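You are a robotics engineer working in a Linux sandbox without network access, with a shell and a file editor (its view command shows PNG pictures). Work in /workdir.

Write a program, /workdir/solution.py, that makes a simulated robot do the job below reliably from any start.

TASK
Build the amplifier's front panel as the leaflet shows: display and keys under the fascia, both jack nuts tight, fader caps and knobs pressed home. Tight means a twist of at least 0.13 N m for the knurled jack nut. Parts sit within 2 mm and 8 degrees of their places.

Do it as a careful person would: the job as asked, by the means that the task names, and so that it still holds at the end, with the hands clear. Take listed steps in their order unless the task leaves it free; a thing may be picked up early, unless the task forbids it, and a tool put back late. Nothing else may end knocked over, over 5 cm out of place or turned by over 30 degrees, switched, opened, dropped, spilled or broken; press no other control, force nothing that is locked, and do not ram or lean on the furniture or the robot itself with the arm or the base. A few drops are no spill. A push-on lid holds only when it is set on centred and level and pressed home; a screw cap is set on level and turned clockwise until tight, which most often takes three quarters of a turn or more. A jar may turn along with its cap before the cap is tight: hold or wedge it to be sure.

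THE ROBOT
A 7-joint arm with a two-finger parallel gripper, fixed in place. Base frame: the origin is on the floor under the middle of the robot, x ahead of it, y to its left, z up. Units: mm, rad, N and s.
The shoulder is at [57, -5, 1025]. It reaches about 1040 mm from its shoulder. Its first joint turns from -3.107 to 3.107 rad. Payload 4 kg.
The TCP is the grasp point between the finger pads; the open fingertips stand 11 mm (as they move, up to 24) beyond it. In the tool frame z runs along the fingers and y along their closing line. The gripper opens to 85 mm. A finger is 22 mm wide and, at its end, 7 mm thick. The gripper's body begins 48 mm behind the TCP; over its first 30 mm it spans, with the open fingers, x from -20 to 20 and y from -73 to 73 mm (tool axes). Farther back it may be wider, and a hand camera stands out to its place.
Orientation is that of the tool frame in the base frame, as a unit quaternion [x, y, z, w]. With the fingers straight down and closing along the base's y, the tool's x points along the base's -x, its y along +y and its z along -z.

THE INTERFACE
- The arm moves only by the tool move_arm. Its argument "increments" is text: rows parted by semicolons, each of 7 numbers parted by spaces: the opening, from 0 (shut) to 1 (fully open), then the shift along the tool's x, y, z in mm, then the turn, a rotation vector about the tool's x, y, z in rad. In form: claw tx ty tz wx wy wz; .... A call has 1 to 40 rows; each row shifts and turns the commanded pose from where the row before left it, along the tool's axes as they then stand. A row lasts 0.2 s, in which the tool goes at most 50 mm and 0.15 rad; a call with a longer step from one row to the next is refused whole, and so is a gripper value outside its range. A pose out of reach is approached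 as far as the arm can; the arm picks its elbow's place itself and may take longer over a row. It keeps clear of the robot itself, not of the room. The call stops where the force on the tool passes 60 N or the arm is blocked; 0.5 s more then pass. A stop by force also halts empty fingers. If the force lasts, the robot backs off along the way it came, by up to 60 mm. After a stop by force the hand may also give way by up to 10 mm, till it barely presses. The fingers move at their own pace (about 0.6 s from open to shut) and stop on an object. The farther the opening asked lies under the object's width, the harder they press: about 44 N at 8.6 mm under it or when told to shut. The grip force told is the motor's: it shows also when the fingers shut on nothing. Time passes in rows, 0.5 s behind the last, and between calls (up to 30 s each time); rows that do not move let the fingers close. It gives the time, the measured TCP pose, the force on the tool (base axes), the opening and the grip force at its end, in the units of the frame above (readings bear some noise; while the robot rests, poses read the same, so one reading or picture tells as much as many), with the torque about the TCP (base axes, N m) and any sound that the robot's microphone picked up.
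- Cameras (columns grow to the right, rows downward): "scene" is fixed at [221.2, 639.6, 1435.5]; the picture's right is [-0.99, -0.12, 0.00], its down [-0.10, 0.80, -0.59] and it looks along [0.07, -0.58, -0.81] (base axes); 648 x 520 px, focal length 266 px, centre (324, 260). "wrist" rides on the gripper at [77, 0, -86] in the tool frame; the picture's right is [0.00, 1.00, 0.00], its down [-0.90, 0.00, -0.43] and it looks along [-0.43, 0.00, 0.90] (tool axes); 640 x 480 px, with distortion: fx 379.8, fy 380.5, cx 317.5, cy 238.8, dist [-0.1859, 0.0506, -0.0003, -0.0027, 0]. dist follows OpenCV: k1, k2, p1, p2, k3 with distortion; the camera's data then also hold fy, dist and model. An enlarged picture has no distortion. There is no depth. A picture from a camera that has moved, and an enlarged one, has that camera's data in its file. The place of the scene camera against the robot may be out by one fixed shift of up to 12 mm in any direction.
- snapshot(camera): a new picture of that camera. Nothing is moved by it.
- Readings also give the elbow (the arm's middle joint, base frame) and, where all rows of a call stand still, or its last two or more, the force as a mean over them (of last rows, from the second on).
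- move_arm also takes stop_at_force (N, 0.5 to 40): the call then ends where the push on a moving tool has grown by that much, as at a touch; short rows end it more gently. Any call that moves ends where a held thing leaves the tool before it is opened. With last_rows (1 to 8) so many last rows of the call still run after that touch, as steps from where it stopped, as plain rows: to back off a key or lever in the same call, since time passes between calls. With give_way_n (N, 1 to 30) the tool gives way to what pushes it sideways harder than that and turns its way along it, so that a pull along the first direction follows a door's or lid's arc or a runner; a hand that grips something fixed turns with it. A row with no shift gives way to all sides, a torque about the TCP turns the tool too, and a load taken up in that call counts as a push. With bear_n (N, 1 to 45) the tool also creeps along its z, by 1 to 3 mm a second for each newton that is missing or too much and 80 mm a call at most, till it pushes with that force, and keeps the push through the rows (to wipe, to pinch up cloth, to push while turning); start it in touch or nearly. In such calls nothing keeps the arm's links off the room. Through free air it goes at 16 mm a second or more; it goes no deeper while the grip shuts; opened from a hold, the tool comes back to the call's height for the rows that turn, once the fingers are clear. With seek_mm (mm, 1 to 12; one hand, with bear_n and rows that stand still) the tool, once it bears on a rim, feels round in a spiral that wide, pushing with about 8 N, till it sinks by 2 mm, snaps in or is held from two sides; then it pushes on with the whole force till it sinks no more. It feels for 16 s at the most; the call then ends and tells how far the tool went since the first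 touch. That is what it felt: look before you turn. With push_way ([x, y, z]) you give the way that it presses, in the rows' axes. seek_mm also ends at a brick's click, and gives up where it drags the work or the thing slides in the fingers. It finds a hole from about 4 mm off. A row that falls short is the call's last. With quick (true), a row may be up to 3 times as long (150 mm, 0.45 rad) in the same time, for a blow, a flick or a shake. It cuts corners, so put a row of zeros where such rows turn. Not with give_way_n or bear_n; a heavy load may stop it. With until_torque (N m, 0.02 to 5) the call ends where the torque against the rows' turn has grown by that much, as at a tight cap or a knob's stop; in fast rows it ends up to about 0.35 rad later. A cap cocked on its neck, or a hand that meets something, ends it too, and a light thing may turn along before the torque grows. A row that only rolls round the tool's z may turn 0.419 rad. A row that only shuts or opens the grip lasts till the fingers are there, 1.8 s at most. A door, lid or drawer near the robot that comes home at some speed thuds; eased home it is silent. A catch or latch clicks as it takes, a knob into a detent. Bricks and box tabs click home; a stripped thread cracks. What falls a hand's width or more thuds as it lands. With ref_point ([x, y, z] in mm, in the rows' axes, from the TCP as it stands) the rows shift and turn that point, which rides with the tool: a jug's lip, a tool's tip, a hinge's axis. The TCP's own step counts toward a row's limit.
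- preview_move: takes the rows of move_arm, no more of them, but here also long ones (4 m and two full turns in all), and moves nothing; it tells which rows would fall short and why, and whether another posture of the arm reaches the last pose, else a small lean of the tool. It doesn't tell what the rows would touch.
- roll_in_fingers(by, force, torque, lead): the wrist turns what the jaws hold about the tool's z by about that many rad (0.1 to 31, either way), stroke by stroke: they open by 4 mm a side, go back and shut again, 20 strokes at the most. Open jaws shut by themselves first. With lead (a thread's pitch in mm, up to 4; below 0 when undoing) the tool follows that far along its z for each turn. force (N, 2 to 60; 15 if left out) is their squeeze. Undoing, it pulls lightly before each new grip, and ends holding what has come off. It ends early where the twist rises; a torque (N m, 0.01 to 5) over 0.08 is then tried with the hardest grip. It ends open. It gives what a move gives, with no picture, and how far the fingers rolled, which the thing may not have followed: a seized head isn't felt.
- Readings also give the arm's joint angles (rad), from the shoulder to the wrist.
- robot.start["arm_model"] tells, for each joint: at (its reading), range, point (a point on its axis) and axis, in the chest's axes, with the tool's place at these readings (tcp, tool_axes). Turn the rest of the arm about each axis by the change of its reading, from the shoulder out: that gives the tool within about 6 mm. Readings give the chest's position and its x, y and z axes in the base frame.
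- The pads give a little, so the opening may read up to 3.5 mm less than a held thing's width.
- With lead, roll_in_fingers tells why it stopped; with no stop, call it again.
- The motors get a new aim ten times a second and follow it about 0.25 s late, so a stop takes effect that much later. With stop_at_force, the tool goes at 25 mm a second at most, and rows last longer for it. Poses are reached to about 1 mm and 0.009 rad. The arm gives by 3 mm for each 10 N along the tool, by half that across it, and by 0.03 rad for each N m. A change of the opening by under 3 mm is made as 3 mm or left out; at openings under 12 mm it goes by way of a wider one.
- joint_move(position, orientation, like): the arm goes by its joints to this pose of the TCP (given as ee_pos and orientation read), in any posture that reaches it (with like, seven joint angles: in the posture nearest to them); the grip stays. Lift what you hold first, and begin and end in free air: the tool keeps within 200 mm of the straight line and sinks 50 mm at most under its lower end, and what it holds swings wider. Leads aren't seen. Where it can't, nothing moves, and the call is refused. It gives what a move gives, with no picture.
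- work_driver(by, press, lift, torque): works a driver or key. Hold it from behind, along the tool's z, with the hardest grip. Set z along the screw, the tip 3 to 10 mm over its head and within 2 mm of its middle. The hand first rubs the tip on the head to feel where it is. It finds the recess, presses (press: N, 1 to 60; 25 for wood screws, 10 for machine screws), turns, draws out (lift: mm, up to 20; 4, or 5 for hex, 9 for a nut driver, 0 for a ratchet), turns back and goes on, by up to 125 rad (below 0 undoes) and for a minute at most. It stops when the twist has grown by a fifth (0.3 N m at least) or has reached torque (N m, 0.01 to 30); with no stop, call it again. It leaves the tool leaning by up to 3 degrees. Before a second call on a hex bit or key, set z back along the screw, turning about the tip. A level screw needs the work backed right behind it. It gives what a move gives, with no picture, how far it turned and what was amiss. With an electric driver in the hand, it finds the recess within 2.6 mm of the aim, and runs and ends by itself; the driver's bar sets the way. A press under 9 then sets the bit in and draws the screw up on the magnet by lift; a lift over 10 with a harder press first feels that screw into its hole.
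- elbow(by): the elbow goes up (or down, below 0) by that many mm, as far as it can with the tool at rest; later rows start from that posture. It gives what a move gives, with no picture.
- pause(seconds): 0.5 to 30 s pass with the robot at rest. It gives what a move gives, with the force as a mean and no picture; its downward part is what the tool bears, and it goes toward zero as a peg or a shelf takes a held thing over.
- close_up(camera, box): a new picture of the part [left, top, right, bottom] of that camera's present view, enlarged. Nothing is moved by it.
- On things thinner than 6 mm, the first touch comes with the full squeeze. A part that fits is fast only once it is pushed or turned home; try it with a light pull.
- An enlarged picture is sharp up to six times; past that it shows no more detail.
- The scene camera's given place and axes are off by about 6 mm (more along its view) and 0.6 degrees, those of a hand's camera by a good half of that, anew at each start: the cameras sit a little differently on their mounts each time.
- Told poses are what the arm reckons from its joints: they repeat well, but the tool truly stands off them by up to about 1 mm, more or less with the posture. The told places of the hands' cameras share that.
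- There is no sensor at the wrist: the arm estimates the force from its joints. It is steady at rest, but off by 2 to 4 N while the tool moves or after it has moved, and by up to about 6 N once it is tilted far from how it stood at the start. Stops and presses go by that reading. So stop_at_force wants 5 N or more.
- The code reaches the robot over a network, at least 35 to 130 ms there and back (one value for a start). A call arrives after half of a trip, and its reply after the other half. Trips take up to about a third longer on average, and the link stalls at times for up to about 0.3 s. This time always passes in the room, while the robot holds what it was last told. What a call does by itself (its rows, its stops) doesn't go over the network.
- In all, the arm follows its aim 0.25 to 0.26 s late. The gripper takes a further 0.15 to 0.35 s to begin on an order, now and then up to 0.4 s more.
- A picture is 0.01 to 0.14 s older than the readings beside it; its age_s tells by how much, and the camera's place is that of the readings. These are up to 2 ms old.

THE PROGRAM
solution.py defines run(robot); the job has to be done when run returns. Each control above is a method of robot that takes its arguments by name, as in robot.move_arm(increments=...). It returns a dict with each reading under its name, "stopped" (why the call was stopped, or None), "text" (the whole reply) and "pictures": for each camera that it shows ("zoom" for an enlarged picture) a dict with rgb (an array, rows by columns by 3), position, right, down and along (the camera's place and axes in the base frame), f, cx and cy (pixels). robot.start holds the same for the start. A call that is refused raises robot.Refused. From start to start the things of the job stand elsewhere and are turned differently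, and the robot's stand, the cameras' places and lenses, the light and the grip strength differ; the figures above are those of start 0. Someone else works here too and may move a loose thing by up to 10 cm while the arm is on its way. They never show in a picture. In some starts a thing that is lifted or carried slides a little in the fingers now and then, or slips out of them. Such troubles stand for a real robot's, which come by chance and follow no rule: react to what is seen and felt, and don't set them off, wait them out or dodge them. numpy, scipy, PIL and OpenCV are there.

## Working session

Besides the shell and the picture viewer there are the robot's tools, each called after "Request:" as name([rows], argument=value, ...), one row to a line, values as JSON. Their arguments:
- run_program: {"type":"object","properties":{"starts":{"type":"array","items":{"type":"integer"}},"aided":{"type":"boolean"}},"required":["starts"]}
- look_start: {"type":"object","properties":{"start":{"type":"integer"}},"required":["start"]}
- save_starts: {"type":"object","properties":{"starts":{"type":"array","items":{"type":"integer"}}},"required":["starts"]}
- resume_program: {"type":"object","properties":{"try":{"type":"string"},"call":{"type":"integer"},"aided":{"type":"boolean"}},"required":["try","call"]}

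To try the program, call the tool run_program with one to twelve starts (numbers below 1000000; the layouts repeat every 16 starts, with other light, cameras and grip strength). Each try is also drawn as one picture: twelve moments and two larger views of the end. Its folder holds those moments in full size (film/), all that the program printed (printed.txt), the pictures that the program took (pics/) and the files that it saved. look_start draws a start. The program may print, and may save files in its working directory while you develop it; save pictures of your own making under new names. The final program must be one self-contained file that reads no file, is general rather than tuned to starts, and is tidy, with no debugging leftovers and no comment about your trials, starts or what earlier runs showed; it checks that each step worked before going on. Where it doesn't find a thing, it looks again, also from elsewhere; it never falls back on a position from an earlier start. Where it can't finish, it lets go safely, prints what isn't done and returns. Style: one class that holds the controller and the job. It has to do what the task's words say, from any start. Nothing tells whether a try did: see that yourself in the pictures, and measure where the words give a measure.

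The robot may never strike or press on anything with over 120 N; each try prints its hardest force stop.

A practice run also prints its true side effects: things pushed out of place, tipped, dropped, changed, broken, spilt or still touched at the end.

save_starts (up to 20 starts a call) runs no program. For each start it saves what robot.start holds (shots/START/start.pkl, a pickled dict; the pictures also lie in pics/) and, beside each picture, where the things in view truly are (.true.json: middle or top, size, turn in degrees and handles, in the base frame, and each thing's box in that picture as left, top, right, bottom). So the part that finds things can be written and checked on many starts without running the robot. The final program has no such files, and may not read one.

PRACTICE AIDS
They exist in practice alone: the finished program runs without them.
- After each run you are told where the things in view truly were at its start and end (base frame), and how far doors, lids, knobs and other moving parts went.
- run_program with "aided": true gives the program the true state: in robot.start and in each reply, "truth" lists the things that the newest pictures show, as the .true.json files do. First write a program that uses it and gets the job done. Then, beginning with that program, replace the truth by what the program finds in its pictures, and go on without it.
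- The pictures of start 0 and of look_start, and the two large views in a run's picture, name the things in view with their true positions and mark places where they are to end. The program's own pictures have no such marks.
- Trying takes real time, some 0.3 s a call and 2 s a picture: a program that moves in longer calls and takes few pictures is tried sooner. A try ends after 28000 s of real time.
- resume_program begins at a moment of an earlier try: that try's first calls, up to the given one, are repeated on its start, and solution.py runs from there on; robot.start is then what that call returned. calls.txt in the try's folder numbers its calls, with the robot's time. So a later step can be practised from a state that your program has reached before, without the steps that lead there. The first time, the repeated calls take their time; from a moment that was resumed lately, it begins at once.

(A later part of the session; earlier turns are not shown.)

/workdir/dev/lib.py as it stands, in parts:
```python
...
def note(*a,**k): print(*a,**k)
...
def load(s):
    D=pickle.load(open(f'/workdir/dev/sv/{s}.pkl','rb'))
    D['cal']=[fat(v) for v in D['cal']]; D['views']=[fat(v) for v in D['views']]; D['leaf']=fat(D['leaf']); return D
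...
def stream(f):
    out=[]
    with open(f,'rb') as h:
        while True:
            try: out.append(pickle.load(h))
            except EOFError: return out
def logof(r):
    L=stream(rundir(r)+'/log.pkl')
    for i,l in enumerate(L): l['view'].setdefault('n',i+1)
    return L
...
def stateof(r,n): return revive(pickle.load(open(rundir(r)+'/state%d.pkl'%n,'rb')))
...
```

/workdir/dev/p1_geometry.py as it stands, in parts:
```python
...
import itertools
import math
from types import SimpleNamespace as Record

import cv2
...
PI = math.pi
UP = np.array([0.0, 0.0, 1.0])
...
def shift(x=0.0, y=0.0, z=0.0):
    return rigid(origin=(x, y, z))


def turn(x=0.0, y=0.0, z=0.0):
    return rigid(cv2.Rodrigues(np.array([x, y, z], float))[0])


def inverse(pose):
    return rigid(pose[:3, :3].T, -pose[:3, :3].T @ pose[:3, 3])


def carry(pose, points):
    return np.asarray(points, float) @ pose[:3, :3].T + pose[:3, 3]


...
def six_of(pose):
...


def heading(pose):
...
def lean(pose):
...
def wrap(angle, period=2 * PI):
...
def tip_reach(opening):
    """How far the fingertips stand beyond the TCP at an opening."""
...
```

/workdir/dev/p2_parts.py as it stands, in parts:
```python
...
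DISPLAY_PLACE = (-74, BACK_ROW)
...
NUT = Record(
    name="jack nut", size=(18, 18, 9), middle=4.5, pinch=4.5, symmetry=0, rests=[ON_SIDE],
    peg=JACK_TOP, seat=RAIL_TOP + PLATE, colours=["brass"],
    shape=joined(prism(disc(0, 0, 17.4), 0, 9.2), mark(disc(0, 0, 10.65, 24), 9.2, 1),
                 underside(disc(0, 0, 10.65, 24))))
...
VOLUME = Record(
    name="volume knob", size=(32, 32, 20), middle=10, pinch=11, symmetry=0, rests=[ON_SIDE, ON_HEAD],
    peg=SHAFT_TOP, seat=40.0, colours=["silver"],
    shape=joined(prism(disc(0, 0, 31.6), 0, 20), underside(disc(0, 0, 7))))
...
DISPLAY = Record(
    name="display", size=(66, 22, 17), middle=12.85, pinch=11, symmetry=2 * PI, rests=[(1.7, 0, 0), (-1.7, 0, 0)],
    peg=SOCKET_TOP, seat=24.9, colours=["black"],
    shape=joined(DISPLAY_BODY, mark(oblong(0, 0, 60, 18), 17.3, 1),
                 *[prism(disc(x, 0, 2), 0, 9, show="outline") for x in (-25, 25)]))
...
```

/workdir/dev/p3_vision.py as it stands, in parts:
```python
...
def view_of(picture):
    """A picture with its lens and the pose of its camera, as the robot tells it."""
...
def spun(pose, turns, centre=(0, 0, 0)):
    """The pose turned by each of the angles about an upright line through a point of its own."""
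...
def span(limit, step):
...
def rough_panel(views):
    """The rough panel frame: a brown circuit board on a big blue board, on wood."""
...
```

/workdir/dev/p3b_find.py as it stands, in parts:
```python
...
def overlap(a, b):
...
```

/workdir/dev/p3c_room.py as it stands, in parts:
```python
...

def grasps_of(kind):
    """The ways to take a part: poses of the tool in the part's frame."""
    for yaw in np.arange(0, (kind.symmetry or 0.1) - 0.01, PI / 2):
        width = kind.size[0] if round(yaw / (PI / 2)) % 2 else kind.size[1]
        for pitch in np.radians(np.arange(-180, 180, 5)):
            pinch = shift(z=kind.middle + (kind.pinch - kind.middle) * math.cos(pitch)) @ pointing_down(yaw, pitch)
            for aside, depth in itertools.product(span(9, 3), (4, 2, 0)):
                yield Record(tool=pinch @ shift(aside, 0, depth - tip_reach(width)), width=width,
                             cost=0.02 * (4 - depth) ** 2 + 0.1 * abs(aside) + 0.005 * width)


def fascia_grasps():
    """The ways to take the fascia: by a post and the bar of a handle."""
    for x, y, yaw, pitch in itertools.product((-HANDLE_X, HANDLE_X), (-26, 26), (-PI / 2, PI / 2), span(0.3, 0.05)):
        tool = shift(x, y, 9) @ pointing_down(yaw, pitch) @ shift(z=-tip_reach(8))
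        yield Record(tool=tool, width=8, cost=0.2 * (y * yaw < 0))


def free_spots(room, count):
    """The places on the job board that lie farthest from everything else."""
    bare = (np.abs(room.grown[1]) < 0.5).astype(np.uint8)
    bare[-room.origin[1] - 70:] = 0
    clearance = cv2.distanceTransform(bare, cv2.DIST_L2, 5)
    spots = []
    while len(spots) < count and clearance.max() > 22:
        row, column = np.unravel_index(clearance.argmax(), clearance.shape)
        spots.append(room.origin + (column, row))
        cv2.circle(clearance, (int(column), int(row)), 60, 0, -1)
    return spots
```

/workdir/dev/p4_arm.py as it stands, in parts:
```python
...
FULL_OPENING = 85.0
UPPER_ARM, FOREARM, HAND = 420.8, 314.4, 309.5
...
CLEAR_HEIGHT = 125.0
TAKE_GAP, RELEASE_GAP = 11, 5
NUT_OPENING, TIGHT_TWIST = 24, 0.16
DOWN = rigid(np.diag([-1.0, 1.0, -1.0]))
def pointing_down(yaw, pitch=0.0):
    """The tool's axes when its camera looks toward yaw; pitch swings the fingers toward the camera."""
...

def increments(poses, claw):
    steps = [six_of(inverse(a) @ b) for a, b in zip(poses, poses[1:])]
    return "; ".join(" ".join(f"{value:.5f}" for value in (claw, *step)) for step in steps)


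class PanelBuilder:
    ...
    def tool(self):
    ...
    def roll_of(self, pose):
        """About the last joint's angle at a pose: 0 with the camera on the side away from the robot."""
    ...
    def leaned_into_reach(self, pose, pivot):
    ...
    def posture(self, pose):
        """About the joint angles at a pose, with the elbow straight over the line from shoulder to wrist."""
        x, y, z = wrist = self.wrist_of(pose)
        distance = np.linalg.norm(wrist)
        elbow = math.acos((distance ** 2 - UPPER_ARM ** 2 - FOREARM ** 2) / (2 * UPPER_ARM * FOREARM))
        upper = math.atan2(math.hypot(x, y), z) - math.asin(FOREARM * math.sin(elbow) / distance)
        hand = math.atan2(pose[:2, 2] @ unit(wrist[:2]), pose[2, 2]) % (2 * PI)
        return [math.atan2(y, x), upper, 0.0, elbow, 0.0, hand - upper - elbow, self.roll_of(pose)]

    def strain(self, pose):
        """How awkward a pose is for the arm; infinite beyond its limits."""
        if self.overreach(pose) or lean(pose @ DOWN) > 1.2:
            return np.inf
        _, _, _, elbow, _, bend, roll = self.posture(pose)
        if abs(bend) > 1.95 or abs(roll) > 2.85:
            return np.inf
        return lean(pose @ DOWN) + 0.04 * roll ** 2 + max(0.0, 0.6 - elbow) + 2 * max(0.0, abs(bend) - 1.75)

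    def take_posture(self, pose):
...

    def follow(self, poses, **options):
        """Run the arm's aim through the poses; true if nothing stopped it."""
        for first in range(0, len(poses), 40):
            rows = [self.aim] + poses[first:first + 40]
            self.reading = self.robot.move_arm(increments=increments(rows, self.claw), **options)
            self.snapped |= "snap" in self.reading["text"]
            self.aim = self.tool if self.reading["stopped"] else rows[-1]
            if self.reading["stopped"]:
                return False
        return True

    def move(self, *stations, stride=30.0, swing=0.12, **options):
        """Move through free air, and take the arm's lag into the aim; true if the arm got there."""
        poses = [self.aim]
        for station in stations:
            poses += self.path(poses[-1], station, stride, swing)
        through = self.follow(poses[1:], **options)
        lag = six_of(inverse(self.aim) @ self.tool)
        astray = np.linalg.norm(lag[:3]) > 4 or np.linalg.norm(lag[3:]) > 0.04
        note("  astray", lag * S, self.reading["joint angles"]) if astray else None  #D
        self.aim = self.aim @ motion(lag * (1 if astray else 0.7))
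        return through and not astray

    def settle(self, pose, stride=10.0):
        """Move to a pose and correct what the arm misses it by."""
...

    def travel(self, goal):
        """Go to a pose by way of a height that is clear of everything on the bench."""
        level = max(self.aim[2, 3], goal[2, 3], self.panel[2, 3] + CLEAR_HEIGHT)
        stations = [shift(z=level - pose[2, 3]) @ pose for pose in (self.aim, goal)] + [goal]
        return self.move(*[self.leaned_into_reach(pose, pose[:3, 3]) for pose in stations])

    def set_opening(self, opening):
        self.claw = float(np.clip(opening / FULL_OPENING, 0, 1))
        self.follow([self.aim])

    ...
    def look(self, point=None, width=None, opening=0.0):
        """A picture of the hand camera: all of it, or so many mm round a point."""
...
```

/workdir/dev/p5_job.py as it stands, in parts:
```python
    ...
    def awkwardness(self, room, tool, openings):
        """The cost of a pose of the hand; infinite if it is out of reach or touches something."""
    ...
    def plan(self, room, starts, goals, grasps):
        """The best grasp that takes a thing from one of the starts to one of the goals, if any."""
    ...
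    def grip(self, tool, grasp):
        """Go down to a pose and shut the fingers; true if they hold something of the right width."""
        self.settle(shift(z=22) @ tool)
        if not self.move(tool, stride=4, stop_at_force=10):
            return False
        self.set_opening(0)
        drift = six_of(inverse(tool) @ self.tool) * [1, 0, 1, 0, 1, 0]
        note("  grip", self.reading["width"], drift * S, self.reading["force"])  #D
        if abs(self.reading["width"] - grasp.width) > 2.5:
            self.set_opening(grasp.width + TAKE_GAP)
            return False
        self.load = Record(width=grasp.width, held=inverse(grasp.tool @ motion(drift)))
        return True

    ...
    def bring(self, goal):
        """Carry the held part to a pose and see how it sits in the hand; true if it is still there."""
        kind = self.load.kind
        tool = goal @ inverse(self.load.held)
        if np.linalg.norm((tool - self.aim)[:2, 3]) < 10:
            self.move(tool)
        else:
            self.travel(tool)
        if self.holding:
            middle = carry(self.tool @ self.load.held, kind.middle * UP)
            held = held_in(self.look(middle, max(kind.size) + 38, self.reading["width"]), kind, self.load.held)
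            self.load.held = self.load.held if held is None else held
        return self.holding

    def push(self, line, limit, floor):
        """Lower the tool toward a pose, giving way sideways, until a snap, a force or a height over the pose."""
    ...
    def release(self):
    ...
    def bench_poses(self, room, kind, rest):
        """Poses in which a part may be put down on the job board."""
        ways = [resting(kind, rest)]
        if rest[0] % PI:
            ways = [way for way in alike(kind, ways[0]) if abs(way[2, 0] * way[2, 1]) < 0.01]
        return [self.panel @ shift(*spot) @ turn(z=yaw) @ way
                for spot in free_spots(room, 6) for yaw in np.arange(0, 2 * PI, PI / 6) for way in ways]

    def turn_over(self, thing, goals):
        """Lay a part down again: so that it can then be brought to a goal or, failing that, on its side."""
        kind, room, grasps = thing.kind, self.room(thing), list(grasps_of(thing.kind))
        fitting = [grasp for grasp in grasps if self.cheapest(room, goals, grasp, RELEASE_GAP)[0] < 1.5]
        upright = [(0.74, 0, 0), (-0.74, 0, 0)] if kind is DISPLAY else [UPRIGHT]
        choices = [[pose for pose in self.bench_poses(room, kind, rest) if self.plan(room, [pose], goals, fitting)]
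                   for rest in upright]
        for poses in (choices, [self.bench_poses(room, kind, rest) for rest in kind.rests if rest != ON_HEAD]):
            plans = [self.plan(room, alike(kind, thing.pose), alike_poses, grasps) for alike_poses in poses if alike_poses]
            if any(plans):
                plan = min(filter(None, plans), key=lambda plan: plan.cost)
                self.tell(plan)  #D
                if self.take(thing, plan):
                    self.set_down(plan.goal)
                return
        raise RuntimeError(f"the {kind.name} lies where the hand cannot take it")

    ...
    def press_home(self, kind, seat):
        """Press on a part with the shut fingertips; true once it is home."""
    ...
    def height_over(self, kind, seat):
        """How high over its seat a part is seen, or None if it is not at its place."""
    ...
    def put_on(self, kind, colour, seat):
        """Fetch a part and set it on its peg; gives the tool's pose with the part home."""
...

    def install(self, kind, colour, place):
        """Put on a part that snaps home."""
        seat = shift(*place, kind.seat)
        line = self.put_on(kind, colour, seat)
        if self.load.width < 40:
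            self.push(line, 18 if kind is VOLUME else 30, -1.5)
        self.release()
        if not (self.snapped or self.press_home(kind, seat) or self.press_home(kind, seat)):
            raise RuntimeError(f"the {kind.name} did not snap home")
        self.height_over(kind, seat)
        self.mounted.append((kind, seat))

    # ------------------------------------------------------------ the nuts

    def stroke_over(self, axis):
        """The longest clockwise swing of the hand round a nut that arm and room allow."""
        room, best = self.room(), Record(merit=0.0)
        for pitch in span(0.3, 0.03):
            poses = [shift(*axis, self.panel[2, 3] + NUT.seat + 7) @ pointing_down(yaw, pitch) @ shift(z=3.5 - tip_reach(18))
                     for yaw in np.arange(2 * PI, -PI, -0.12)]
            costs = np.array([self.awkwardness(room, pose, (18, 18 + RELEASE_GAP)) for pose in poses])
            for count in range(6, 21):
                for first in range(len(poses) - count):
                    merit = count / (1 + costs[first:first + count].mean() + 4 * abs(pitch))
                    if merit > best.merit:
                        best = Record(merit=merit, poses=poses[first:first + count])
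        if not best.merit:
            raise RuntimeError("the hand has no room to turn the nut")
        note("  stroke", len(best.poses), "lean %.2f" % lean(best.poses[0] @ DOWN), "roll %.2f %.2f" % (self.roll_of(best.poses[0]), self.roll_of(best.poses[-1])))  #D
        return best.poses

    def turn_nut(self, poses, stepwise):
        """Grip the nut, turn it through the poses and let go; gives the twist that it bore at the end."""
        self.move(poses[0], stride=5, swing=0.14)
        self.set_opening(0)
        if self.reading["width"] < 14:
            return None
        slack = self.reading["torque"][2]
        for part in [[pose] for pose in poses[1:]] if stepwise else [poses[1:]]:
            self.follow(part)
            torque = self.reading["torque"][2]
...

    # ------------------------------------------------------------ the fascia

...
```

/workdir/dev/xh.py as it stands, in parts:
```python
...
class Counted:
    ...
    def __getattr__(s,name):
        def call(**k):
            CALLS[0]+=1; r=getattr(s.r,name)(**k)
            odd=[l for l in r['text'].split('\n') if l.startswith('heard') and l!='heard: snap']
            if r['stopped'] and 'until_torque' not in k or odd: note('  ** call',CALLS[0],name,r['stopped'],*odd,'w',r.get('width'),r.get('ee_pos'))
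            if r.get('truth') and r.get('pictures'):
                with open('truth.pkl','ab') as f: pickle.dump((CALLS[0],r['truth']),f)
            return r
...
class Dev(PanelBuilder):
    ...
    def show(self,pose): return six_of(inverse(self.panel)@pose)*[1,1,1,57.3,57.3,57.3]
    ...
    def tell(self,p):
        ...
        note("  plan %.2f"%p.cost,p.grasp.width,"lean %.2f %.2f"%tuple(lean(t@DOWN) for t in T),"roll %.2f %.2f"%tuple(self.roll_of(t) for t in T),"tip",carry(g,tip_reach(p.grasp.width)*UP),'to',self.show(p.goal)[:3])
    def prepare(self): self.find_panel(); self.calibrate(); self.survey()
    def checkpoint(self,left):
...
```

```bash
cd /workdir; grep -h "twist" runs/014_start21/printed.txt runs/014_start20/printed.txt 2>/dev/null | tail -30 | cut -c1-200; ls runs/014_start21 runs/015_start25; cat runs/018_start25/notes.txt | cut -c1-150 | tail -70
```

```text
  50.6 rad w 18.0 twist -0.08 z 0.4 stopped in row 3: the torque grew by the amount asked; the commanded pose is now the measured one [-0.5 -1.2 -0.7]
  51.5 rad w 18.0 twist -0.06 z 0.2 stopped in row 9: the torque grew by the amount asked; the commanded pose is now the measured one [ 1.8 -0.3 -0.1]
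  51.6 rad w 18.0 twist -0.09 z 0.1 stopped in row 3: the torque grew by the amount asked; the commanded pose is now the measured one [-0.1 -2.2  1. ]
  51.7 rad w 18.0 twist -0.12 z 0.1 stopped in row 3: the torque grew by the amount asked; the commanded pose is now the measured one [-0.3  1.2 -0.6]
  51.9 rad w 18.0 twist -0.15 z -0.2 stopped in row 3: the torque grew by the amount asked; the commanded pose is now the measured one [-0.2 -0.4  0.4]
  52.0 rad w 18.0 twist -0.16 z -0.4 stopped in row 3: the torque grew by the amount asked; the commanded pose is now the measured one [-0.5 -1.   0.5]
  54.3 rad w 18.0 twist 0.17 z -0.1 None [-0.3  0.6  1.2]
  54.3 rad w 18.0 twist -0.04 z -0.8 stopped in row 2: the torque grew by the amount asked; the commanded pose is now the measured one [ 2.1 -0.2  1.1]
  54.4 rad w 18.0 twist -0.11 z -0.4 stopped in row 2: the torque grew by the amount asked; the commanded pose is now the measured one [-0.9  0.3  1.1]
  54.6 rad w 18.0 twist -0.14 z -0.2 stopped in row 3: the torque grew by the amount asked; the commanded pose is now the measured one [ 0.4  0.8 -0.2]
  54.7 rad w 18.0 twist -0.11 z 0.2 stopped in row 3: the torque grew by the amount asked; the commanded pose is now the measured one [1.9 0.  0.7]
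  54.9 rad w 18.0 twist -0.24 z 0.4 stopped in row 3: the torque grew by the amount asked; the commanded pose is now the measured one [ 1.1  1.7 -0.4]
  57.2 rad w 18.0 twist 0.15 z 0.1 None [ 1.7 -1.9 -0.7]
  57.2 rad w 18.0 twist -0.18 z -0.6 stopped in row 2: the torque grew by the amount asked; the commanded pose is now the measured one [0.6 0.3 1. ]
  57.3 rad w 18.0 twist -0.04 z 0.4 stopped in row 3: the torque grew by the amount asked; the commanded pose is now the measured one [0.  0.2 0.9]
  59.6 rad w 18.0 twist 0.15 z -0.3 None [-2.  -0.5 -0.2]
  59.8 rad w 18.0 twist -0.07 z -0.0 stopped in row 3: the torque grew by the amount asked; the commanded pose is now the measured one [-0.6  0.5  1.5]
  60.6 rad w 18.0 twist -0.19 z 0.1 stopped in row 8: the torque grew by the amount asked; the commanded pose is now the measured one [-0.6  0.8  0. ]
  60.8 rad w 18.0 twist -0.11 z 0.6 stopped in row 3: the torque grew by the amount asked; the commanded pose is now the measured one [-1.1 -1.3  1.1]
  61.8 rad w 18.0 twist -0.05 z 0.2 stopped in row 10: the torque grew by the amount asked; the commanded pose is now the measured one [ 0.4 -1.1 -0.3]
  62.0 rad w 18.0 twist -0.09 z -0.2 stopped in row 3: the torque grew by the amount asked; the commanded pose is now the measured one [1.1 0.3 0.2]
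  64.3 rad w 18.0 twist 0.18 z -0.2 None [0.4 0.2 0.6]
  64.4 rad w 18.0 twist -0.25 z -0.3 stopped in row 2: the torque grew by the amount asked; the commanded pose is now the measured one [ 0.5 -1.1  2.4]
  64.5 rad w 18.0 twist -0.23 z 0.2 stopped in row 3: the torque grew by the amount asked; the commanded pose is now the measured one [ 0.2 -0.8  0.3]
  64.7 rad w 18.0 twist -0.07 z 0.4 stopped in row 3: the torque grew by the amount asked; the commanded pose is now the measured one [1.  1.1 0.3]
  67.0 rad w 18.0 twist 0.10 z -0.0 None [-1.9 -1.7  0.4]
  69.2 rad w 18.0 twist 0.13 z 0.3 None [ 0.3 -1.  -0.3]
  69.4 rad w 18.0 twist -0.13 z -0.6 stopped in row 3: the torque grew by the amount asked; the commanded pose is now the measured one [-0.8  0.7  1.1]
  69.7 rad w 18.0 twist -0.05 z -0.1 stopped in row 3: the torque grew by the amount asked; the commanded pose is now the measured one [-0.2 -0.5  0.1]
  72.0 rad w 18.0 twist 0.16 z -0.1 None [ 1.  -1.  -0.4]
runs/014_start21:
calls.txt
film.png
log.pkl
printed.txt
solution.py
state0.pkl
state1.pkl
state2.pkl
state3.pkl
state4.pkl
state5.pkl
state6.pkl
state7.pkl
truth.pkl

runs/015_start25:
calls.txt
film
film.png
log.pkl
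notes.txt
npics
pics
printed.txt
solution.py
state2.pkl
truth.pkl
  grip 17.7 [ 0.14 -0.   -0.01  0.    2.26  0.  ] [2.2, 0.3, 0.8]
  held 0.59 [-0.05  0.19 -0.    0.69  0.32  0.  ] slid 0.64 [-0.11  0.29  0.08  0.08 63.41  0.09]
  panel 0.96 191 [ 0.31 -0.13  0.49  0.06  0.31 -0.79]
  push 0.1,0.2,10.6 F0,0,0 | -0.2,-0.9,8.6 F1,1,-1 | -0.2,-0.8,7.0 F1,-0,-1 | -0.0,-0.8,5.6 F-1,-4,2 | -0.1,-0.7,5.6 F-2,-6,5 | -0.0,-0.6,5.6 F-2,-7,8
  stroke 20 lean 0.00 roll 1.22 -1.06
call 286
open pause.5 355.9 [0.01, -0.01, 0.12] [-0.2, -0.7, 1.0] 22.4 ['mean force: [-0.15, -0.6, 0.96]']
open pause.5 357.0 [0.01, -0.01, 0.12] [-0.1, -0.6, 1.0] 22.4 ['mean force: [-0.14, -0.6, 0.97]']
open pause.5 358.0 [-0.01, -0.01, 0.13] [-0.1, -0.6, 1.0] 22.4 ['mean force: [-0.14, -0.58, 0.97]']
open pause2 360.6 [-0.01, -0.01, 0.13] [-0.2, -0.6, 1.0] 22.4 ['mean force: [-0.15, -0.58, 0.95]']
open pause2 363.1 [-0.02, -0.01, 0.12] [-0.1, -0.5, 0.9] 22.4 ['mean force: [-0.15, -0.58, 0.95]']
open row 363.9 [0.0, -0.01, 0.12] [-0.1, -0.6, 1.0] 22.4 ['mean force: [-0.17, -0.58, 0.94]']
open row 364.7 [-0.01, -0.01, 0.13] [-0.1, -0.6, 1.0] 22.4 ['mean force: [-0.16, -0.61, 0.97]']
open row 365.5 [-0.01, -0.01, 0.12] [-0.1, -0.6, 1.0] 22.4 ['mean force: [-0.16, -0.62, 0.98]']
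shut pause.5 367.7 [-0.05, 0.08, 0.2] [3.4, 0.2, 1.7] 17.7 ['mean force: [3.49, 0.2, 1.65]']
shut pause.5 368.8 [-0.04, 0.09, 0.2] [3.5, 0.1, 1.6] 17.7 ['mean force: [3.44, 0.15, 1.66]']
shut pause.5 369.9 [-0.05, 0.07, 0.19] [3.3, 0.1, 1.7] 17.7 ['mean force: [3.4, 0.13, 1.65]']
shut pause2 372.4 [-0.06, 0.07, 0.19] [3.3, 0.2, 1.7] 17.7 ['mean force: [3.35, 0.09, 1.66]']
shut pause2 375.0 [-0.05, 0.07, 0.2] [3.2, 0.1, 1.8] 17.7 ['mean force: [3.25, 0.05, 1.7]']
shut row 375.8 [-0.04, 0.08, 0.2] [3.2, 0.0, 1.7] 17.7 ['mean force: [3.18, 0.03, 1.71]']
shut row 376.6 [-0.05, 0.06, 0.21] [3.1, 0.1, 1.7] 17.7 ['mean force: [3.16, 0.05, 1.71]']
shut row 377.3 [-0.05, 0.06, 0.2] [3.1, 0.0, 1.6] 17.7 ['mean force: [3.14, 0.04, 1.71]']
step 378.1 [0.08, -0.13, 0.03] [0.6, -1.7, 2.9] 17.7 []
step 378.9 [0.1, 0.04, 0.14] [1.2, -1.3, 2.0] 17.7 []
step 379.7 [-0.22, 0.35, 0.1] [3.3, 0.1, 2.4] 17.7 []
step 380.4 [0.05, 0.08, 0.24] [1.0, -2.0, 2.4] 17.7 []
step 381.2 [-0.01, 0.29, 0.11] [2.0, -1.4, 4.3] 17.7 []
step 382.0 [0.26, 0.32, 0.26] [2.7, -2.1, 3.2] 17.7 []
step 382.8 [-0.2, 0.04, 0.17] [0.9, -0.1, 2.8] 17.7 []
step 383.5 [-0.02, 0.13, 0.1] [0.5, -1.0, 2.9] 17.7 []
turned pause.5 384.6 [0.0, 0.13, 0.1] [0.5, -1.1, 2.9] 17.7 ['mean force: [0.53, -1.09, 2.8]']
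turned pause.5 385.7 [0.0, 0.12, 0.1] [0.5, -1.1, 2.8] 17.7 ['mean force: [0.52, -1.11, 2.8]']
turned pause.5 386.7 [-0.02, 0.12, 0.11] [0.5, -1.0, 2.7] 17.7 ['mean force: [0.52, -1.13, 2.78]']
turned pause2 389.3 [-0.02, 0.13, 0.1] [0.5, -1.0, 2.8] 17.7 ['mean force: [0.53, -1.13, 2.82]']
turned pause2 391.9 [0.0, 0.11, 0.09] [0.5, -1.1, 2.8] 17.7 ['mean force: [0.5, -1.14, 2.82]']
turned row 392.7 [0.0, 0.12, 0.1] [0.5, -1.1, 2.8] 17.7 ['mean force: [0.47, -1.16, 2.78]']
turned row 393.4 [0.01, 0.11, 0.11] [0.4, -1.1, 2.8] 17.7 ['mean force: [0.47, -1.17, 2.79]']
turned row 394.2 [0.0, 0.12, 0.1] [0.5, -1.2, 2.7] 17.7 ['mean force: [0.48, -1.18, 2.8]']
step+still 395.9 [0.16, 0.18, 0.13] [1.6, -2.9, 3.2] 17.7 ['mean force: [1.55, -2.77, 3.18]']
step+still 397.4 [0.04, 0.15, 0.07] [0.8, -0.9, 2.2] 17.7 ['mean force: [0.78, -1.02, 2.17]']
step+still 399.0 [0.05, 0.19, 0.07] [1.3, -1.3, 4.3] 17.7 ['mean force: [1.18, -1.16, 4.21]']
step+still 400.6 [-0.22, 0.26, 0.2] [2.0, 0.5, 0.0] 17.7 ['mean force: [1.86, 0.19, 1.24]']
step+still 402.2 [-0.16, 0.2, 0.17] [1.7, 0.9, -0.4] 17.7 ['mean force: [1.82, 0.73, -0.19]']
step+still 403.7 [0.08, 0.03, 0.08] [1.5, 1.1, 0.2] 17.7 ['mean force: [1.31, 0.84, 0.2]']
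open pause.5 406.2 [0.21, -0.09, 0.17] [0.0, -0.7, -0.7] 23.5 ['mean force: [-0.03, -0.69, -0.81]']
open pause.5 407.3 [0.23, -0.11, 0.17] [-0.1, -0.8, -0.8] 23.5 ['mean force: [-0.04, -0.7, -0.82]']
open pause.5 408.3 [0.22, -0.1, 0.17] [-0.1, -0.7, -0.8] 23.5 ['mean force: [-0.06, -0.71, -0.81]']
open pause2 410.9 [0.22, -0.08, 0.16] [0.1, -0.7, -0.8] 23.5 ['mean force: [-0.04, -0.71, -0.82]']
open pause2 413.4 [0.23, -0.1, 0.17] [0.0, -0.8, -0.8] 23.5 ['mean force: [-0.05, -0.73, -0.81]']
open row 414.2 [0.25, -0.11, 0.16] [-0.1, -0.8, -0.8] 23.5 ['mean force: [-0.05, -0.74, -0.82]']
open row 415.0 [0.23, -0.09, 0.17] [0.0, -0.8, -0.8] 23.5 ['mean force: [-0.06, -0.75, -0.8]']
open row 415.8 [0.22, -0.1, 0.17] [-0.1, -0.7, -0.9] 23.5 ['mean force: [-0.08, -0.76, -0.8]']
openstep 416.6 [0.07, 0.25, 0.2] [1.6, -0.7, 1.4] 23.5 []
openstep 417.3 [0.15, 0.29, 0.1] [1.4, -1.4, 1.5] 23.5 []
openstep 418.1 [0.03, 0.2, 0.3] [0.9, -0.4, 0.7] 23.5 []
openstep 418.9 [0.13, 0.23, 0.12] [1.1, -1.3, -0.9] 23.5 []
openstep 419.7 [0.13, 0.22, 0.13] [-0.1, -1.2, 1.0] 23.5 []
openstep 420.4 [-0.11, 0.36, 0.03] [1.6, 0.2, 0.9] 23.5 []
clock: 420.4
ee_pos: [620.3, 295.3, 818.1]
orientation: [0.933, 0.36, -0.001, 0.0]
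force: [1.6, 0.2, 0.9]
torque: [-0.11, 0.36, 0.03]
width: 23.5
finger_force: 0.1
joint angles: [0.534, 0.977, 0.12, 1.03, -0.11, 1.143, 0.318]
elbow: [363.0, 173.0, 1259.9]
joints allow a turn about the tool's z of: [3.84, -3.142]
chest position: [-0.0, 0.0, 1024.8]
chest axes: [[1.0, 0.0, 0.0], [0.0, 1.0, 0.0], [0.0, 0.0, 1.0]]
```

```bash
cd /workdir; cat > /tmp/q.py <<'E'
exec(open('/workdir/dev/lib.py').read())
T=stream('runs/017_start25/truth.pkl')
for c,ts in T:
    if 470<c<490 or 725<c<740 or c>1050:
        for t in ts:
            if 'nut' in t['name']: print(c,t)
print(T[-1][1][:3])
E
python /tmp/q.py | cut -c1-400; grep -h "finger_force\| w 18" runs/014_start21/printed.txt | head -3; sed -n 1,60p runs/014_start21/printed.txt | grep -c twist; grep twist runs/014_start21/printed.txt | head -40 | cut -c1-80
```

```text
483 {'name': 'knurled jack nut', 'centre': [621.0, 297.0, 792.0], 'size': [18.0, 18.0, 9.0], 'yaw': 163.0, 'tilt': 0, 'foot_top_z': [788.0, 797.0]}
483 {'name': 'knurled jack nut', 'centre': [518.0, 373.0, 753.0], 'size': [18.0, 18.0, 9.0], 'yaw': -52.0, 'tilt': 0, 'foot_top_z': [749.0, 758.0]}
485 {'name': 'knurled jack nut', 'centre': [621.0, 297.0, 792.0], 'size': [18.0, 18.0, 9.0], 'yaw': 163.0, 'tilt': 0, 'foot_top_z': [788.0, 797.0]}
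485 {'name': 'knurled jack nut', 'centre': [518.0, 373.0, 753.0], 'size': [18.0, 18.0, 9.0], 'yaw': -52.0, 'tilt': 0, 'foot_top_z': [749.0, 758.0]}
486 {'name': 'knurled jack nut', 'centre': [621.0, 297.0, 792.0], 'size': [18.0, 18.0, 9.0], 'yaw': 163.0, 'tilt': 0, 'foot_top_z': [788.0, 797.0]}
486 {'name': 'knurled jack nut', 'centre': [518.0, 373.0, 753.0], 'size': [18.0, 18.0, 9.0], 'yaw': -52.0, 'tilt': 0, 'foot_top_z': [749.0, 758.0]}
488 {'name': 'knurled jack nut', 'centre': [621.0, 297.0, 792.0], 'size': [18.0, 18.0, 9.0], 'yaw': 163.0, 'tilt': 0, 'foot_top_z': [788.0, 797.0]}
488 {'name': 'knurled jack nut', 'centre': [518.0, 373.0, 753.0], 'size': [18.0, 18.0, 9.0], 'yaw': -52.0, 'tilt': 0, 'foot_top_z': [749.0, 758.0]}
733 {'name': 'knurled jack nut', 'centre': [621.0, 297.0, 792.0], 'size': [18.0, 18.0, 9.0], 'yaw': 164.0, 'tilt': 0, 'foot_top_z': [788.0, 797.0]}
733 {'name': 'knurled jack nut', 'centre': [780.0, 128.0, 792.0], 'size': [18.0, 18.0, 9.0], 'yaw': -104.0, 'tilt': 0, 'foot_top_z': [788.0, 797.0]}
735 {'name': 'knurled jack nut', 'centre': [621.0, 297.0, 792.0], 'size': [18.0, 18.0, 9.0], 'yaw': 164.0, 'tilt': 0, 'foot_top_z': [788.0, 797.0]}
735 {'name': 'knurled jack nut', 'centre': [780.0, 128.0, 792.0], 'size': [18.0, 18.0, 9.0], 'yaw': -104.0, 'tilt': 0, 'foot_top_z': [788.0, 797.0]}
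736 {'name': 'knurled jack nut', 'centre': [621.0, 297.0, 792.0], 'size': [18.0, 18.0, 9.0], 'yaw': 164.0, 'tilt': 0, 'foot_top_z': [788.0, 797.0]}
736 {'name': 'knurled jack nut', 'centre': [780.0, 128.0, 792.0], 'size': [18.0, 18.0, 9.0], 'yaw': -104.0, 'tilt': 0, 'foot_top_z': [788.0, 797.0]}
738 {'name': 'knurled jack nut', 'centre': [621.0, 297.0, 792.0], 'size': [18.0, 18.0, 9.0], 'yaw': 164.0, 'tilt': 0, 'foot_top_z': [788.0, 797.0]}
738 {'name': 'knurled jack nut', 'centre': [780.0, 128.0, 792.0], 'size': [18.0, 18.0, 9.0], 'yaw': -104.0, 'tilt': 0, 'foot_top_z': [788.0, 797.0]}
1059 {'name': 'knurled jack nut', 'centre': [622.0, 297.0, 792.0], 'size': [18.0, 18.0, 9.0], 'yaw': 164.0, 'tilt': 0, 'foot_top_z': [788.0, 797.0]}
1059 {'name': 'knurled jack nut', 'centre': [781.0, 128.0, 792.0], 'size': [18.0, 18.0, 9.0], 'yaw': -104.0, 'tilt': 0, 'foot_top_z': [788.0, 797.0]}
[{'name': 'fascia plate', 'centre': [717.0, 228.0, 802.0], 'size': [320.0, 88.0, 35.0], 'yaw': -47.0, 'tilt': 0, 'foot_top_z': [785.0, 820.0]}, {'name': 'display module', 'centre': [683.0, 296.0, 783.0], 'size': [66.0, 22.0, 17.0], 'yaw': -47.0, 'tilt': 0, 'foot_top_z': [774.0, 791.0]}, {'name': 'key cap', 'centre': [648.0, 333.0, 787.0], 'size': [17.0, 17.0, 18.0], 'yaw': 133.0, 'tilt': 0, 'foot_
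  2.3 rad w 18.0 twist 0.03 z 3.3 None [-2.5 -1.6  2.8]
  4.6 rad w 18.0 twist 0.02 z 3.6 None [-1.2 -3.   5. ]
  6.8 rad w 18.0 twist 0.03 z 4.2 None [-3.8 -1.7  5.1]
0
  2.3 rad w 18.0 twist 0.03 z 3.3 None [-2.5 -1.6  2.8]
  4.6 rad w 18.0 twist 0.02 z 3.6 None [-1.2 -3.   5. ]
  6.8 rad w 18.0 twist 0.03 z 4.2 None [-3.8 -1.7  5.1]
  9.1 rad w 17.6 twist 0.01 z 3.2 None [-1.6 -0.5  5.5]
  11.4 rad w 17.6 twist 0.03 z 2.5 None [ 0.4 -2.2  2.2]
  13.7 rad w 18.0 twist 0.01 z 2.5 None [ 1.2 -0.3  1.5]
  16.0 rad w 18.0 twist 0.02 z 2.3 None [-1.4  0.   3.3]
  18.2 rad w 18.0 twist 0.01 z 1.7 None [-1.2 -2.2  1.8]
  20.5 rad w 18.0 twist 0.00 z 0.9 None [ 0.4 -2.3  2.4]
  22.8 rad w 17.6 twist -0.01 z 1.6 None [-2.1  0.6  0.5]
  25.1 rad w 18.0 twist -0.02 z 0.8 None [ 0.9 -4.4  1.9]
  27.4 rad w 18.0 twist -0.02 z 0.3 None [ 0.2 -2.4  2. ]
  29.6 rad w 18.0 twist -0.02 z 0.5 None [-2.1  1.8  1.3]
  31.9 rad w 17.6 twist 0.05 z 0.6 None [ 0.3 -0.9  2.2]
  34.2 rad w 17.6 twist -0.03 z -0.3 None [-1.9  0.3  1.9]
  36.5 rad w 17.6 twist -0.05 z 0.2 None [1.1 0.5 2.1]
  37.8 rad w 18.0 twist -0.15 z -0.1 stopped in row 12: the torque grew by the a
  37.9 rad w 17.6 twist -0.16 z -0.5 stopped in row 3: the torque grew by the am
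  39.2 rad w 17.6 twist -0.22 z 0.3 stopped in row 13: the torque grew by the am
  39.3 rad w 17.6 twist -0.20 z -0.5 stopped in row 3: the torque grew by the am
  41.5 rad w 17.6 twist -0.09 z 0.1 stopped in row 19: the torque grew by the am
  43.7 rad w 17.6 twist 0.18 z 0.1 None [1.1 2.  1.6]
  44.3 rad w 17.6 twist -0.12 z -0.0 stopped in row 6: the torque grew by the am
  44.7 rad w 18.0 twist -0.26 z 0.1 stopped in row 4: the torque grew by the amo
  47.0 rad w 18.0 twist 0.17 z 0.2 None [0.8 2.4 1.6]
  47.1 rad w 18.0 twist -0.19 z 0.2 stopped in row 3: the torque grew by the amo
  47.6 rad w 18.0 twist -0.16 z -0.2 stopped in row 5: the torque grew by the am
  47.8 rad w 18.0 twist -0.18 z 0.1 stopped in row 3: the torque grew by the amo
  48.0 rad w 18.0 twist -0.21 z 0.2 stopped in row 3: the torque grew by the amo
  48.3 rad w 18.0 twist -0.19 z 0.1 stopped in row 4: the torque grew by the amo
  48.6 rad w 18.0 twist -0.16 z -0.4 stopped in row 3: the torque grew by the am
  48.7 rad w 18.0 twist -0.20 z -0.1 stopped in row 3: the torque grew by the am
  51.0 rad w 18.0 twist 0.20 z 0.2 None [1.2 2.2 1.8]
  52.0 rad w 18.0 twist -0.21 z -0.0 stopped in row 10: the torque grew by the a
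  52.2 rad w 18.0 twist -0.17 z 0.1 stopped in row 4: the torque grew by the amo
  52.4 rad w 18.0 twist -0.18 z 0.4 stopped in row 3: the torque grew by the amo
  53.0 rad w 18.0 twist -0.16 z -0.3 stopped in row 6: the torque grew by the am
  53.2 rad w 18.0 twist -0.14 z 0.1 stopped in row 3: the torque grew by the amo
  53.4 rad w 18.0 twist -0.15 z 0.3 stopped in row 3: the torque grew by the amo
  55.6 rad w 18.0 twist 0.18 z -0.2 None [-1.4  0.6  1.1]
```

```bash
cd /workdir; cat > /tmp/q.py <<'E'
exec(open('/workdir/dev/lib.py').read())
print(os.listdir('dev/sv'))
for s in range(16):
    T=json.load(open(glob.glob(f'shots/{s}/pics/*scene*.true.json')[0]))
    T=T if isinstance(T,list) else T.get('things',T)
    st=pickle.load(open(f'shots/{s}/start.pkl','rb'))
    P=rough_panel([view_of(st['pictures']['scene'])])
    d=[t for t in T if 'display' in t['name']]; f=[t for t in T if 'fascia' in t['name']]
    print(s,carry(inverse(P),(57,0,750))[:2].round(),'bearing %.2f'%math.atan2(P[1,3],P[0,3]),'disp',[(carry(inverse(P),t['centre'])[:2].round(),round(wrap(t['yaw']-math.degrees(heading(P)),360)),t['tilt']) for t in d],'fascia',[(carry(inverse(P),t['centre'])[:2].round(),round(wrap(t['yaw']-math.degrees(heading(P)),360))) for t in f], [ (t['name'],t['tilt']) for t in T if t.get('tilt',0)>3 and 'display' not in t['name']])
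E
timeout 500 python /tmp/q.py
```

```text
['20.pkl', '23.pkl', '17.pkl', '21.pkl', '9.pkl', '16.pkl', '18.pkl', '22.pkl']
0 [-174. -647.] bearing 0.56 disp [(array([-120., -303.]), 171, 180)] fascia [(array([ -21., -142.]), 1)] []
1 [-214. -618.] bearing 0.50 disp [(array([-209., -260.]), 166, 44)] fascia [(array([   7., -123.]), 0)] []
2 [-263. -573.] bearing 1.09 disp [(array([-355., -133.]), 43, 11)] fascia [(array([   8., -127.]), 0)] []
3 [-285. -642.] bearing 0.36 disp [(array([-319.,   91.]), 147, 37)] fascia [(array([ -10., -135.]), 0)] []
4 [-208. -689.] bearing 0.41 disp [(array([-136., -332.]), 9, 37)] fascia [(array([   3., -174.]), 1)] []
5 [-201. -595.] bearing 0.34 disp [(array([-324.,  -66.]), 81, 0)] fascia [(array([   1., -148.]), -1)] []
6 [-215. -566.] bearing 1.02 disp [(array([-196., -258.]), -150, 0)] fascia [(array([   3., -140.]), 0)] []
7 [-267. -596.] bearing 0.38 disp [(array([-148., -278.]), -28, 15)] fascia [(array([   1., -135.]), 0)] []
8 [-227. -498.] bearing -0.29 disp [(array([-198., -280.]), 42, 11)] fascia [(array([  -5., -135.]), -1)] []
9 [-256. -661.] bearing 0.34 disp [(array([-153., -289.]), 77, 22)] fascia [(array([  19., -149.]), 1)] []
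10 [-293. -486.] bearing -0.59 disp [(array([-319., -168.]), -165, 0)] fascia [(array([   1., -138.]), 0)] []
11 [-198. -655.] bearing 0.50 disp [(array([-191., -121.]), 98, 0)] fascia [(array([   3., -126.]), 1)] []
12 [-288. -459.] bearing -0.51 disp [(array([-271., -271.]), -125, 25)] fascia [(array([  11., -134.]), 172)] []
13 [-205. -595.] bearing 0.37 disp [(array([-258., -270.]), -72, 24)] fascia [(array([   3., -132.]), -1)] []
14 [-205. -690.] bearing 0.48 disp [(array([-252., -285.]), 111, 13)] fascia [(array([   0., -158.]), -1)] []
15 [-179. -489.] bearing -0.29 disp [(array([-343.,  -98.]), -22, 15)] fascia [(array([   9., -138.]), 2)] []
```

```bash
cd /workdir; cat > /tmp/ed.py <<'E'
import re
def sub(f,a,b,n=1):
    s=open(f).read(); assert s.count(a)>=1,(f,a); assert n!=1 or s.count(a)==1,(f,a,s.count(a)); open(f,'w').write(s.replace(a,b))
def between(f,a,b,new):
    s=open(f).read(); i=s.index(a); j=s.index(b,i+1) if b else len(s); open(f,'w').write(s[:i]+new+s[j:])
P1,P2,P3,P3B,P3C,P4,P5,XH=['/workdir/dev/'+n+'.py' for n in 'p1_geometry p2_parts p3_vision p3b_find p3c_room p4_arm p5_job xh'.split()]
E
cp /tmp/ed.py dev/ed.py
cat > /tmp/e1.py <<'E'
exec(open('/workdir/dev/ed.py').read())
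sub(P2,"rests=[(1.7, 0, 0), (-1.7, 0, 0)]","rests=[(1.53, 0, 0), (-1.53, 0, 0)]")
sub(P5,"[(0.74, 0, 0), (-0.74, 0, 0)]","[(0.68, 0, 0), (-0.68, 0, 0)]")
between(P3C,"def grasps_of","def fascia_grasps",'''def grasps_of(kind):
    """The ways to take a part: poses of the tool in the part's frame."""
    for yaw in np.arange(0, (kind.symmetry or 0.1) - 0.01, PI / 2):
        width = kind.size[0] if round(yaw / (PI / 2)) % 2 else kind.size[1]
        for pitch, y in itertools.product(np.radians(range(-180, 180, 5)), span(5, 5) if width > 40 else [0]):
            pinch = shift(0, y, kind.middle + (kind.pinch - kind.middle) * math.cos(pitch)) @ pointing_down(yaw, pitch)
            for aside, depth in itertools.product(span(9, 3), (4, 2, 0)):
                yield Record(tool=pinch @ shift(aside, 0, depth - tip_reach(width)), width=width,
                             cost=0.02 * (4 - depth) ** 2 + 0.1 * (abs(aside) + abs(y)) + 0.005 * width)


''')
between(P3C,"def free_spots",None,'''def free_spots(room, radius):
    """The places on the job board that lie farthest from everything else."""
    bare = (np.abs(room.grown[1]) < 0.5).astype(np.uint8)
    bare[-room.origin[1] - 70:] = 0
    clearance = cv2.distanceTransform(bare, cv2.DIST_L2, 5)
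    spots = []
    while len(spots) < 7 and clearance.max() > radius:
        row, column = np.unravel_index(clearance.argmax(), clearance.shape)
        spots.append(room.origin + (column, row))
        cv2.circle(clearance, (int(column), int(row)), 55, 0, -1)
    return spots
''')
sub(P5,"""        return [self.panel @ shift(*spot) @ turn(z=yaw) @ way
                for spot in free_spots(room, 6) for yaw""","""        return [self.panel @ shift(*spot) @ turn(z=yaw) @ way for spot in free_spots(room, max(22, kind.size[0] / 2))
                for yaw""")
# arm
sub(P4,'''def increments(poses, claw):
    steps = [six_of(inverse(a) @ b) for a, b in zip(poses, poses[1:])]
    return "; ".join(" ".join(f"{value:.5f}" for value in (claw, *step)) for step in steps)''','''def increments(poses, claws):
    rows = [(claw, *six_of(inverse(a) @ b)) for claw, a, b in zip(claws, poses, poses[1:])]
    return "; ".join(" ".join(f"{value:.5f}" for value in row) for row in rows)''')
between(P4,"    def follow(","    def move(",'''    def follow(self, poses, claws=None, **options):
        """Run the arm's aim through the poses; true if nothing stopped it."""
        claws = claws or [self.claw] * len(poses)
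        self.claw = claws[-1]
        for first in range(0, len(poses), 40):
            rows = [self.aim] + poses[first:first + 40]
            self.reading = self.robot.move_arm(increments=increments(rows, claws[first:]), **options)
            for sound in re.findall(r"\\b(snap|pop)\\b", self.reading["text"]):
                self.snapped = sound == "snap"
            self.aim = self.tool if self.reading["stopped"] else rows[-1]
            if self.reading["stopped"]:
                return False
        return True

''')
sub(P1,"import math\n","import math\nimport re\n")
between(P4,"    def travel(","    def set_opening",'''    def way_over(self, goal, height):
        """Stations from here to a goal, at least so high over the job board between them."""
        level = max(self.aim[2, 3], goal[2, 3], self.panel[2, 3] + height)
        stations = [shift(z=level - pose[2, 3]) @ pose for pose in (self.aim, goal)] + [goal]
        return [self.leaned_into_reach(pose, pose[:3, 3]) for pose in stations]

    def travel(self, goal):
        """Go to a pose over everything on the bench; where the arm's posture has drifted, take it anew."""
        arrived = self.move(*self.way_over(goal, CLEAR_HEIGHT))
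        drift = np.subtract(self.reading["joint angles"], self.posture(self.tool))
        if not self.reading["stopped"] and (not arrived or np.abs(drift[:3]).max() > 0.6):
            note("  posture", drift)  #D
            self.move(self.way_over(goal, 190)[0])
            self.take_posture(self.way_over(goal, 190)[1])
            self.move(*self.way_over(goal, 0))

''')
sub(P4,"elbow = math.acos((distance ** 2 - UPPER_ARM ** 2 - FOREARM ** 2) / (2 * UPPER_ARM * FOREARM))","elbow = math.acos(min(1, (distance ** 2 - UPPER_ARM ** 2 - FOREARM ** 2) / (2 * UPPER_ARM * FOREARM)))")
sub(P4,"abs(roll) > 2.85","abs(roll) > 2.94")
sub(P4,"return lean(pose @ DOWN) + 0.04 * roll ** 2 + max(0.0, 0.6 - elbow) + 2 * max(0.0, abs(bend) - 1.75)",
 "near_limits = np.maximum([0.6 - elbow, 2 * (abs(bend) - 1.75), 4 * (abs(roll) - 2.6)], 0)\n        return lean(pose @ DOWN) + 0.04 * roll ** 2 + near_limits.sum()")
sub(P4,"NUT_OPENING, TIGHT_TWIST = 24, 0.16","NUT_OPENING, NUT_GRIP, NUT_TURNS, TIGHT_TWIST = 24, tip_reach(18) - 3.5, 6.6, 0.13")
# install
between(P5,"    def install(self","    # ------------------------------------------------------------ the fascia",'''    def install(self, kind, colour, place):
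        """Put on a part that snaps home."""
        seat, height = shift(*place, kind.seat), None
        for _ in range(6):
            if height is None:
                line = self.put_on(kind, colour, seat)
                if self.load.width < 40:
                    self.push(line, 18 if kind is VOLUME else 30, -1.5)
                self.release()
            home = self.snapped if height is None else self.press_home(kind, seat)
            height = self.height_over(kind, seat)
            if home and height is not None and height < 2.5:
                self.mounted.append((kind, seat))
                return
        raise RuntimeError(f"the {kind.name} did not snap home")

    # ------------------------------------------------------------ the nuts

    def stroke_over(self, axis):
        """The longest clockwise swing round a nut that arm and room allow: its first pose and its angle."""
        room, best = self.room(), Record(merit=0.0)
        for pitch in span(0.3, 0.03):
            poses = [shift(*axis, self.panel[2, 3] + NUT.seat + 7) @ pointing_down(yaw, pitch) @ shift(z=-NUT_GRIP)
                     for yaw in np.arange(2 * PI, -PI, -0.12)]
            costs = np.array([self.awkwardness(room, pose, (18, 18 + RELEASE_GAP)) for pose in poses])
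            for count in range(6, 21):
                for first in range(len(poses) - count):
                    merit = count / (1 + costs[first:first + count].mean() + 4 * abs(pitch))
                    if merit > best.merit:
                        best = Record(merit=merit, first=poses[first], angle=0.12 * (count - 1))
        if not best.merit:
            raise RuntimeError("the hand has no room to turn the nut")
        note("  stroke %.2f" % best.angle, "lean %.2f" % lean(best.first @ DOWN), "roll %.2f" % self.roll_of(best.first))  #D
        return best.first, best.angle

    def turn_nut(self, first, angle, press=0.0):
        """Open, swing back to the first pose, grip the nut and turn it; gives the twist felt at the end."""
        def swing(pose, by):
            step = 0.33 if lean(first @ DOWN) + lean(pose @ DOWN) < 1e-6 else 0.14
            return spun(pose, np.linspace(0, by, 1 + math.ceil(abs(by) / step)), NUT_GRIP * UP)

        back = swing(self.aim, six_of(first @ inverse(self.aim))[5]) + [first]
        forth = [first] + swing(shift(z=-press) @ first, -angle)
        self.follow(back + forth, [NUT_OPENING / FULL_OPENING] * len(back) + [0.0] * len(forth))
        note("  turn %.2f" % angle, "w", self.reading["width"], self.reading["finger_force"], self.reading["force"], self.reading["clock"], "twist %.2f" % self.reading["torque"][2])  #D
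        return self.reading["torque"][2]

    def tighten(self, axis, height):
        """Screw down the nut that stands so high on a jack; true once it bears the twist asked for."""
        first, angle = self.stroke_over(axis)
        self.set_opening(18 + TAKE_GAP)
        self.travel(shift(z=22) @ first)
        self.set_opening(NUT_OPENING)
        self.settle(shift(z=14) @ first)
        running, tight = [], False
        if self.move(shift(z=height) @ first, stride=4, stop_at_force=10):
            for turns in np.arange(0, height + 1.6, angle / (2 * PI)):
                running.append(self.turn_nut(shift(z=max(0.0, height - 1.2 - turns)) @ first, angle, 1.5 * (turns < 1.3)))
                self.spy() if turns > height - 0.5 else None  #D
                if self.reading["width"] < 14:
                    break
            else:
                for k in range(3):  #D
                    self.turn_nut(first, 0.08)  #D
                    for _ in range(5): self.follow(spun(self.aim, [-0.08], NUT_GRIP * UP)); note(" %.2f" % self.reading["torque"][2], end="")  #D
                    self.spy()  #D
                tries = [self.turn_nut(first, 0.28) for _ in range(6)]
                self.spy()  #D
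                note("  tight %.2f" % (np.mean(tries) - np.median(running)), "base %.2f sd %.2f" % (np.median(running), np.std(running[:-4])))  #D
                tight = np.mean(tries) - np.median(running) > 0.06
        self.set_opening(NUT_OPENING)
        self.move(shift(z=35) @ self.aim, stride=10)
        return tight

    def install_nut(self, place):
        seat, height = shift(*place, NUT.seat), None
        for _ in range(4):
            if height is None:
                self.put_on(NUT, "brass", seat)
                axis, height = carry(self.tool @ self.load.held, 4 * UP)[:2], 5.2
                self.release()
            tight = self.tighten(axis, max(height, 1.0))
            height = self.height_over(NUT, seat)
            if tight and height is not None and height < 1:
                self.mounted.append((NUT, seat))
                return
        raise RuntimeError("the nut did not come tight")

''')
sub(P5,'''        if self.holding:
            room, load = self.room(), self.load''','''        if self.holding and self.load.kind:
            room, load = self.room(), self.load''')
sub(P5,"self.load = Record(width=grasp.width, held=","self.load = Record(kind=None, width=grasp.width, held=")
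sub(XH,"    def prepare(self)","""    def spy(self):
        self.look(self.tool[:3,3],80)
        if self.robot.truth:
            t=min((t for t in self.robot.truth if 'nut' in t['name']),key=lambda t:np.linalg.norm(t['centre']-self.tool[:3,3]),default=None)
            note('  spy',t and (t['yaw'],t['centre'][2]))
    def prepare(self)""")
sub(XH,"""            if r.get('truth') and r.get('pictures'):
""","""            if 'joint angles' in r:
                with open('joints.txt','a') as f: print(CALLS[0],r['clock'],'%.0f'%time.time(),*r['joint angles'],*r['ee_pos'],r['width'],*r['force'],file=f)
            if r.get('truth') and r.get('pictures'):
                s.truth=r['truth']
""")
E
python /tmp/e1.py; cat > /tmp/q.py <<'E'
exec(open('/workdir/dev/lib.py').read())
r='017_start16'; b=stateof(r,0); L=logof(r); d=Record(kind=DISPLAY,colour='black',pose=[l for l in L if l['tag']=='display'][0]['pose'])
b.loose=[o for o in b.loose if not overlap(d,o)]
goals=[b.panel@shift(*DISPLAY_PLACE,DISPLAY.seat+3.5)]
b.take=lambda t,p:True
def sd(g): d.pose=g
b.set_down=sd
for k in range(4):
    t0=time.time(); p=b.plan(b.room(d),[d.pose],goals,grasps_of(DISPLAY)); b.tell(p)
    if p: break
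    b.turn_over(d,goals); print(time.time()-t0,b.show(d.pose))
E
timeout 500 python /tmp/q.py
```

```text
  no plan
  plan 4.46 66 lean 0.59 1.00 roll -0.02 0.20 tip [-0.    0.09 10.92] to [ 212.65 -210.53   10.62]
7.207236051559448 [ 212.65 -210.53   10.62   28.92  107.92  112.41]
  no plan
  plan 1.79 66 lean 0.40 0.45 roll 0.14 -0.95 tip [-0.   -1.81 11.22] to [-267.09 -167.08    0.65]
6.502424240112305 [-267.09 -167.08    0.65   13.51   50.41  142.51]
  plan 5.10 66 lean 0.77 0.09 roll 2.75 0.13 tip [ 0.    8.97 11.79] to [-74.   22.   28.4]
```

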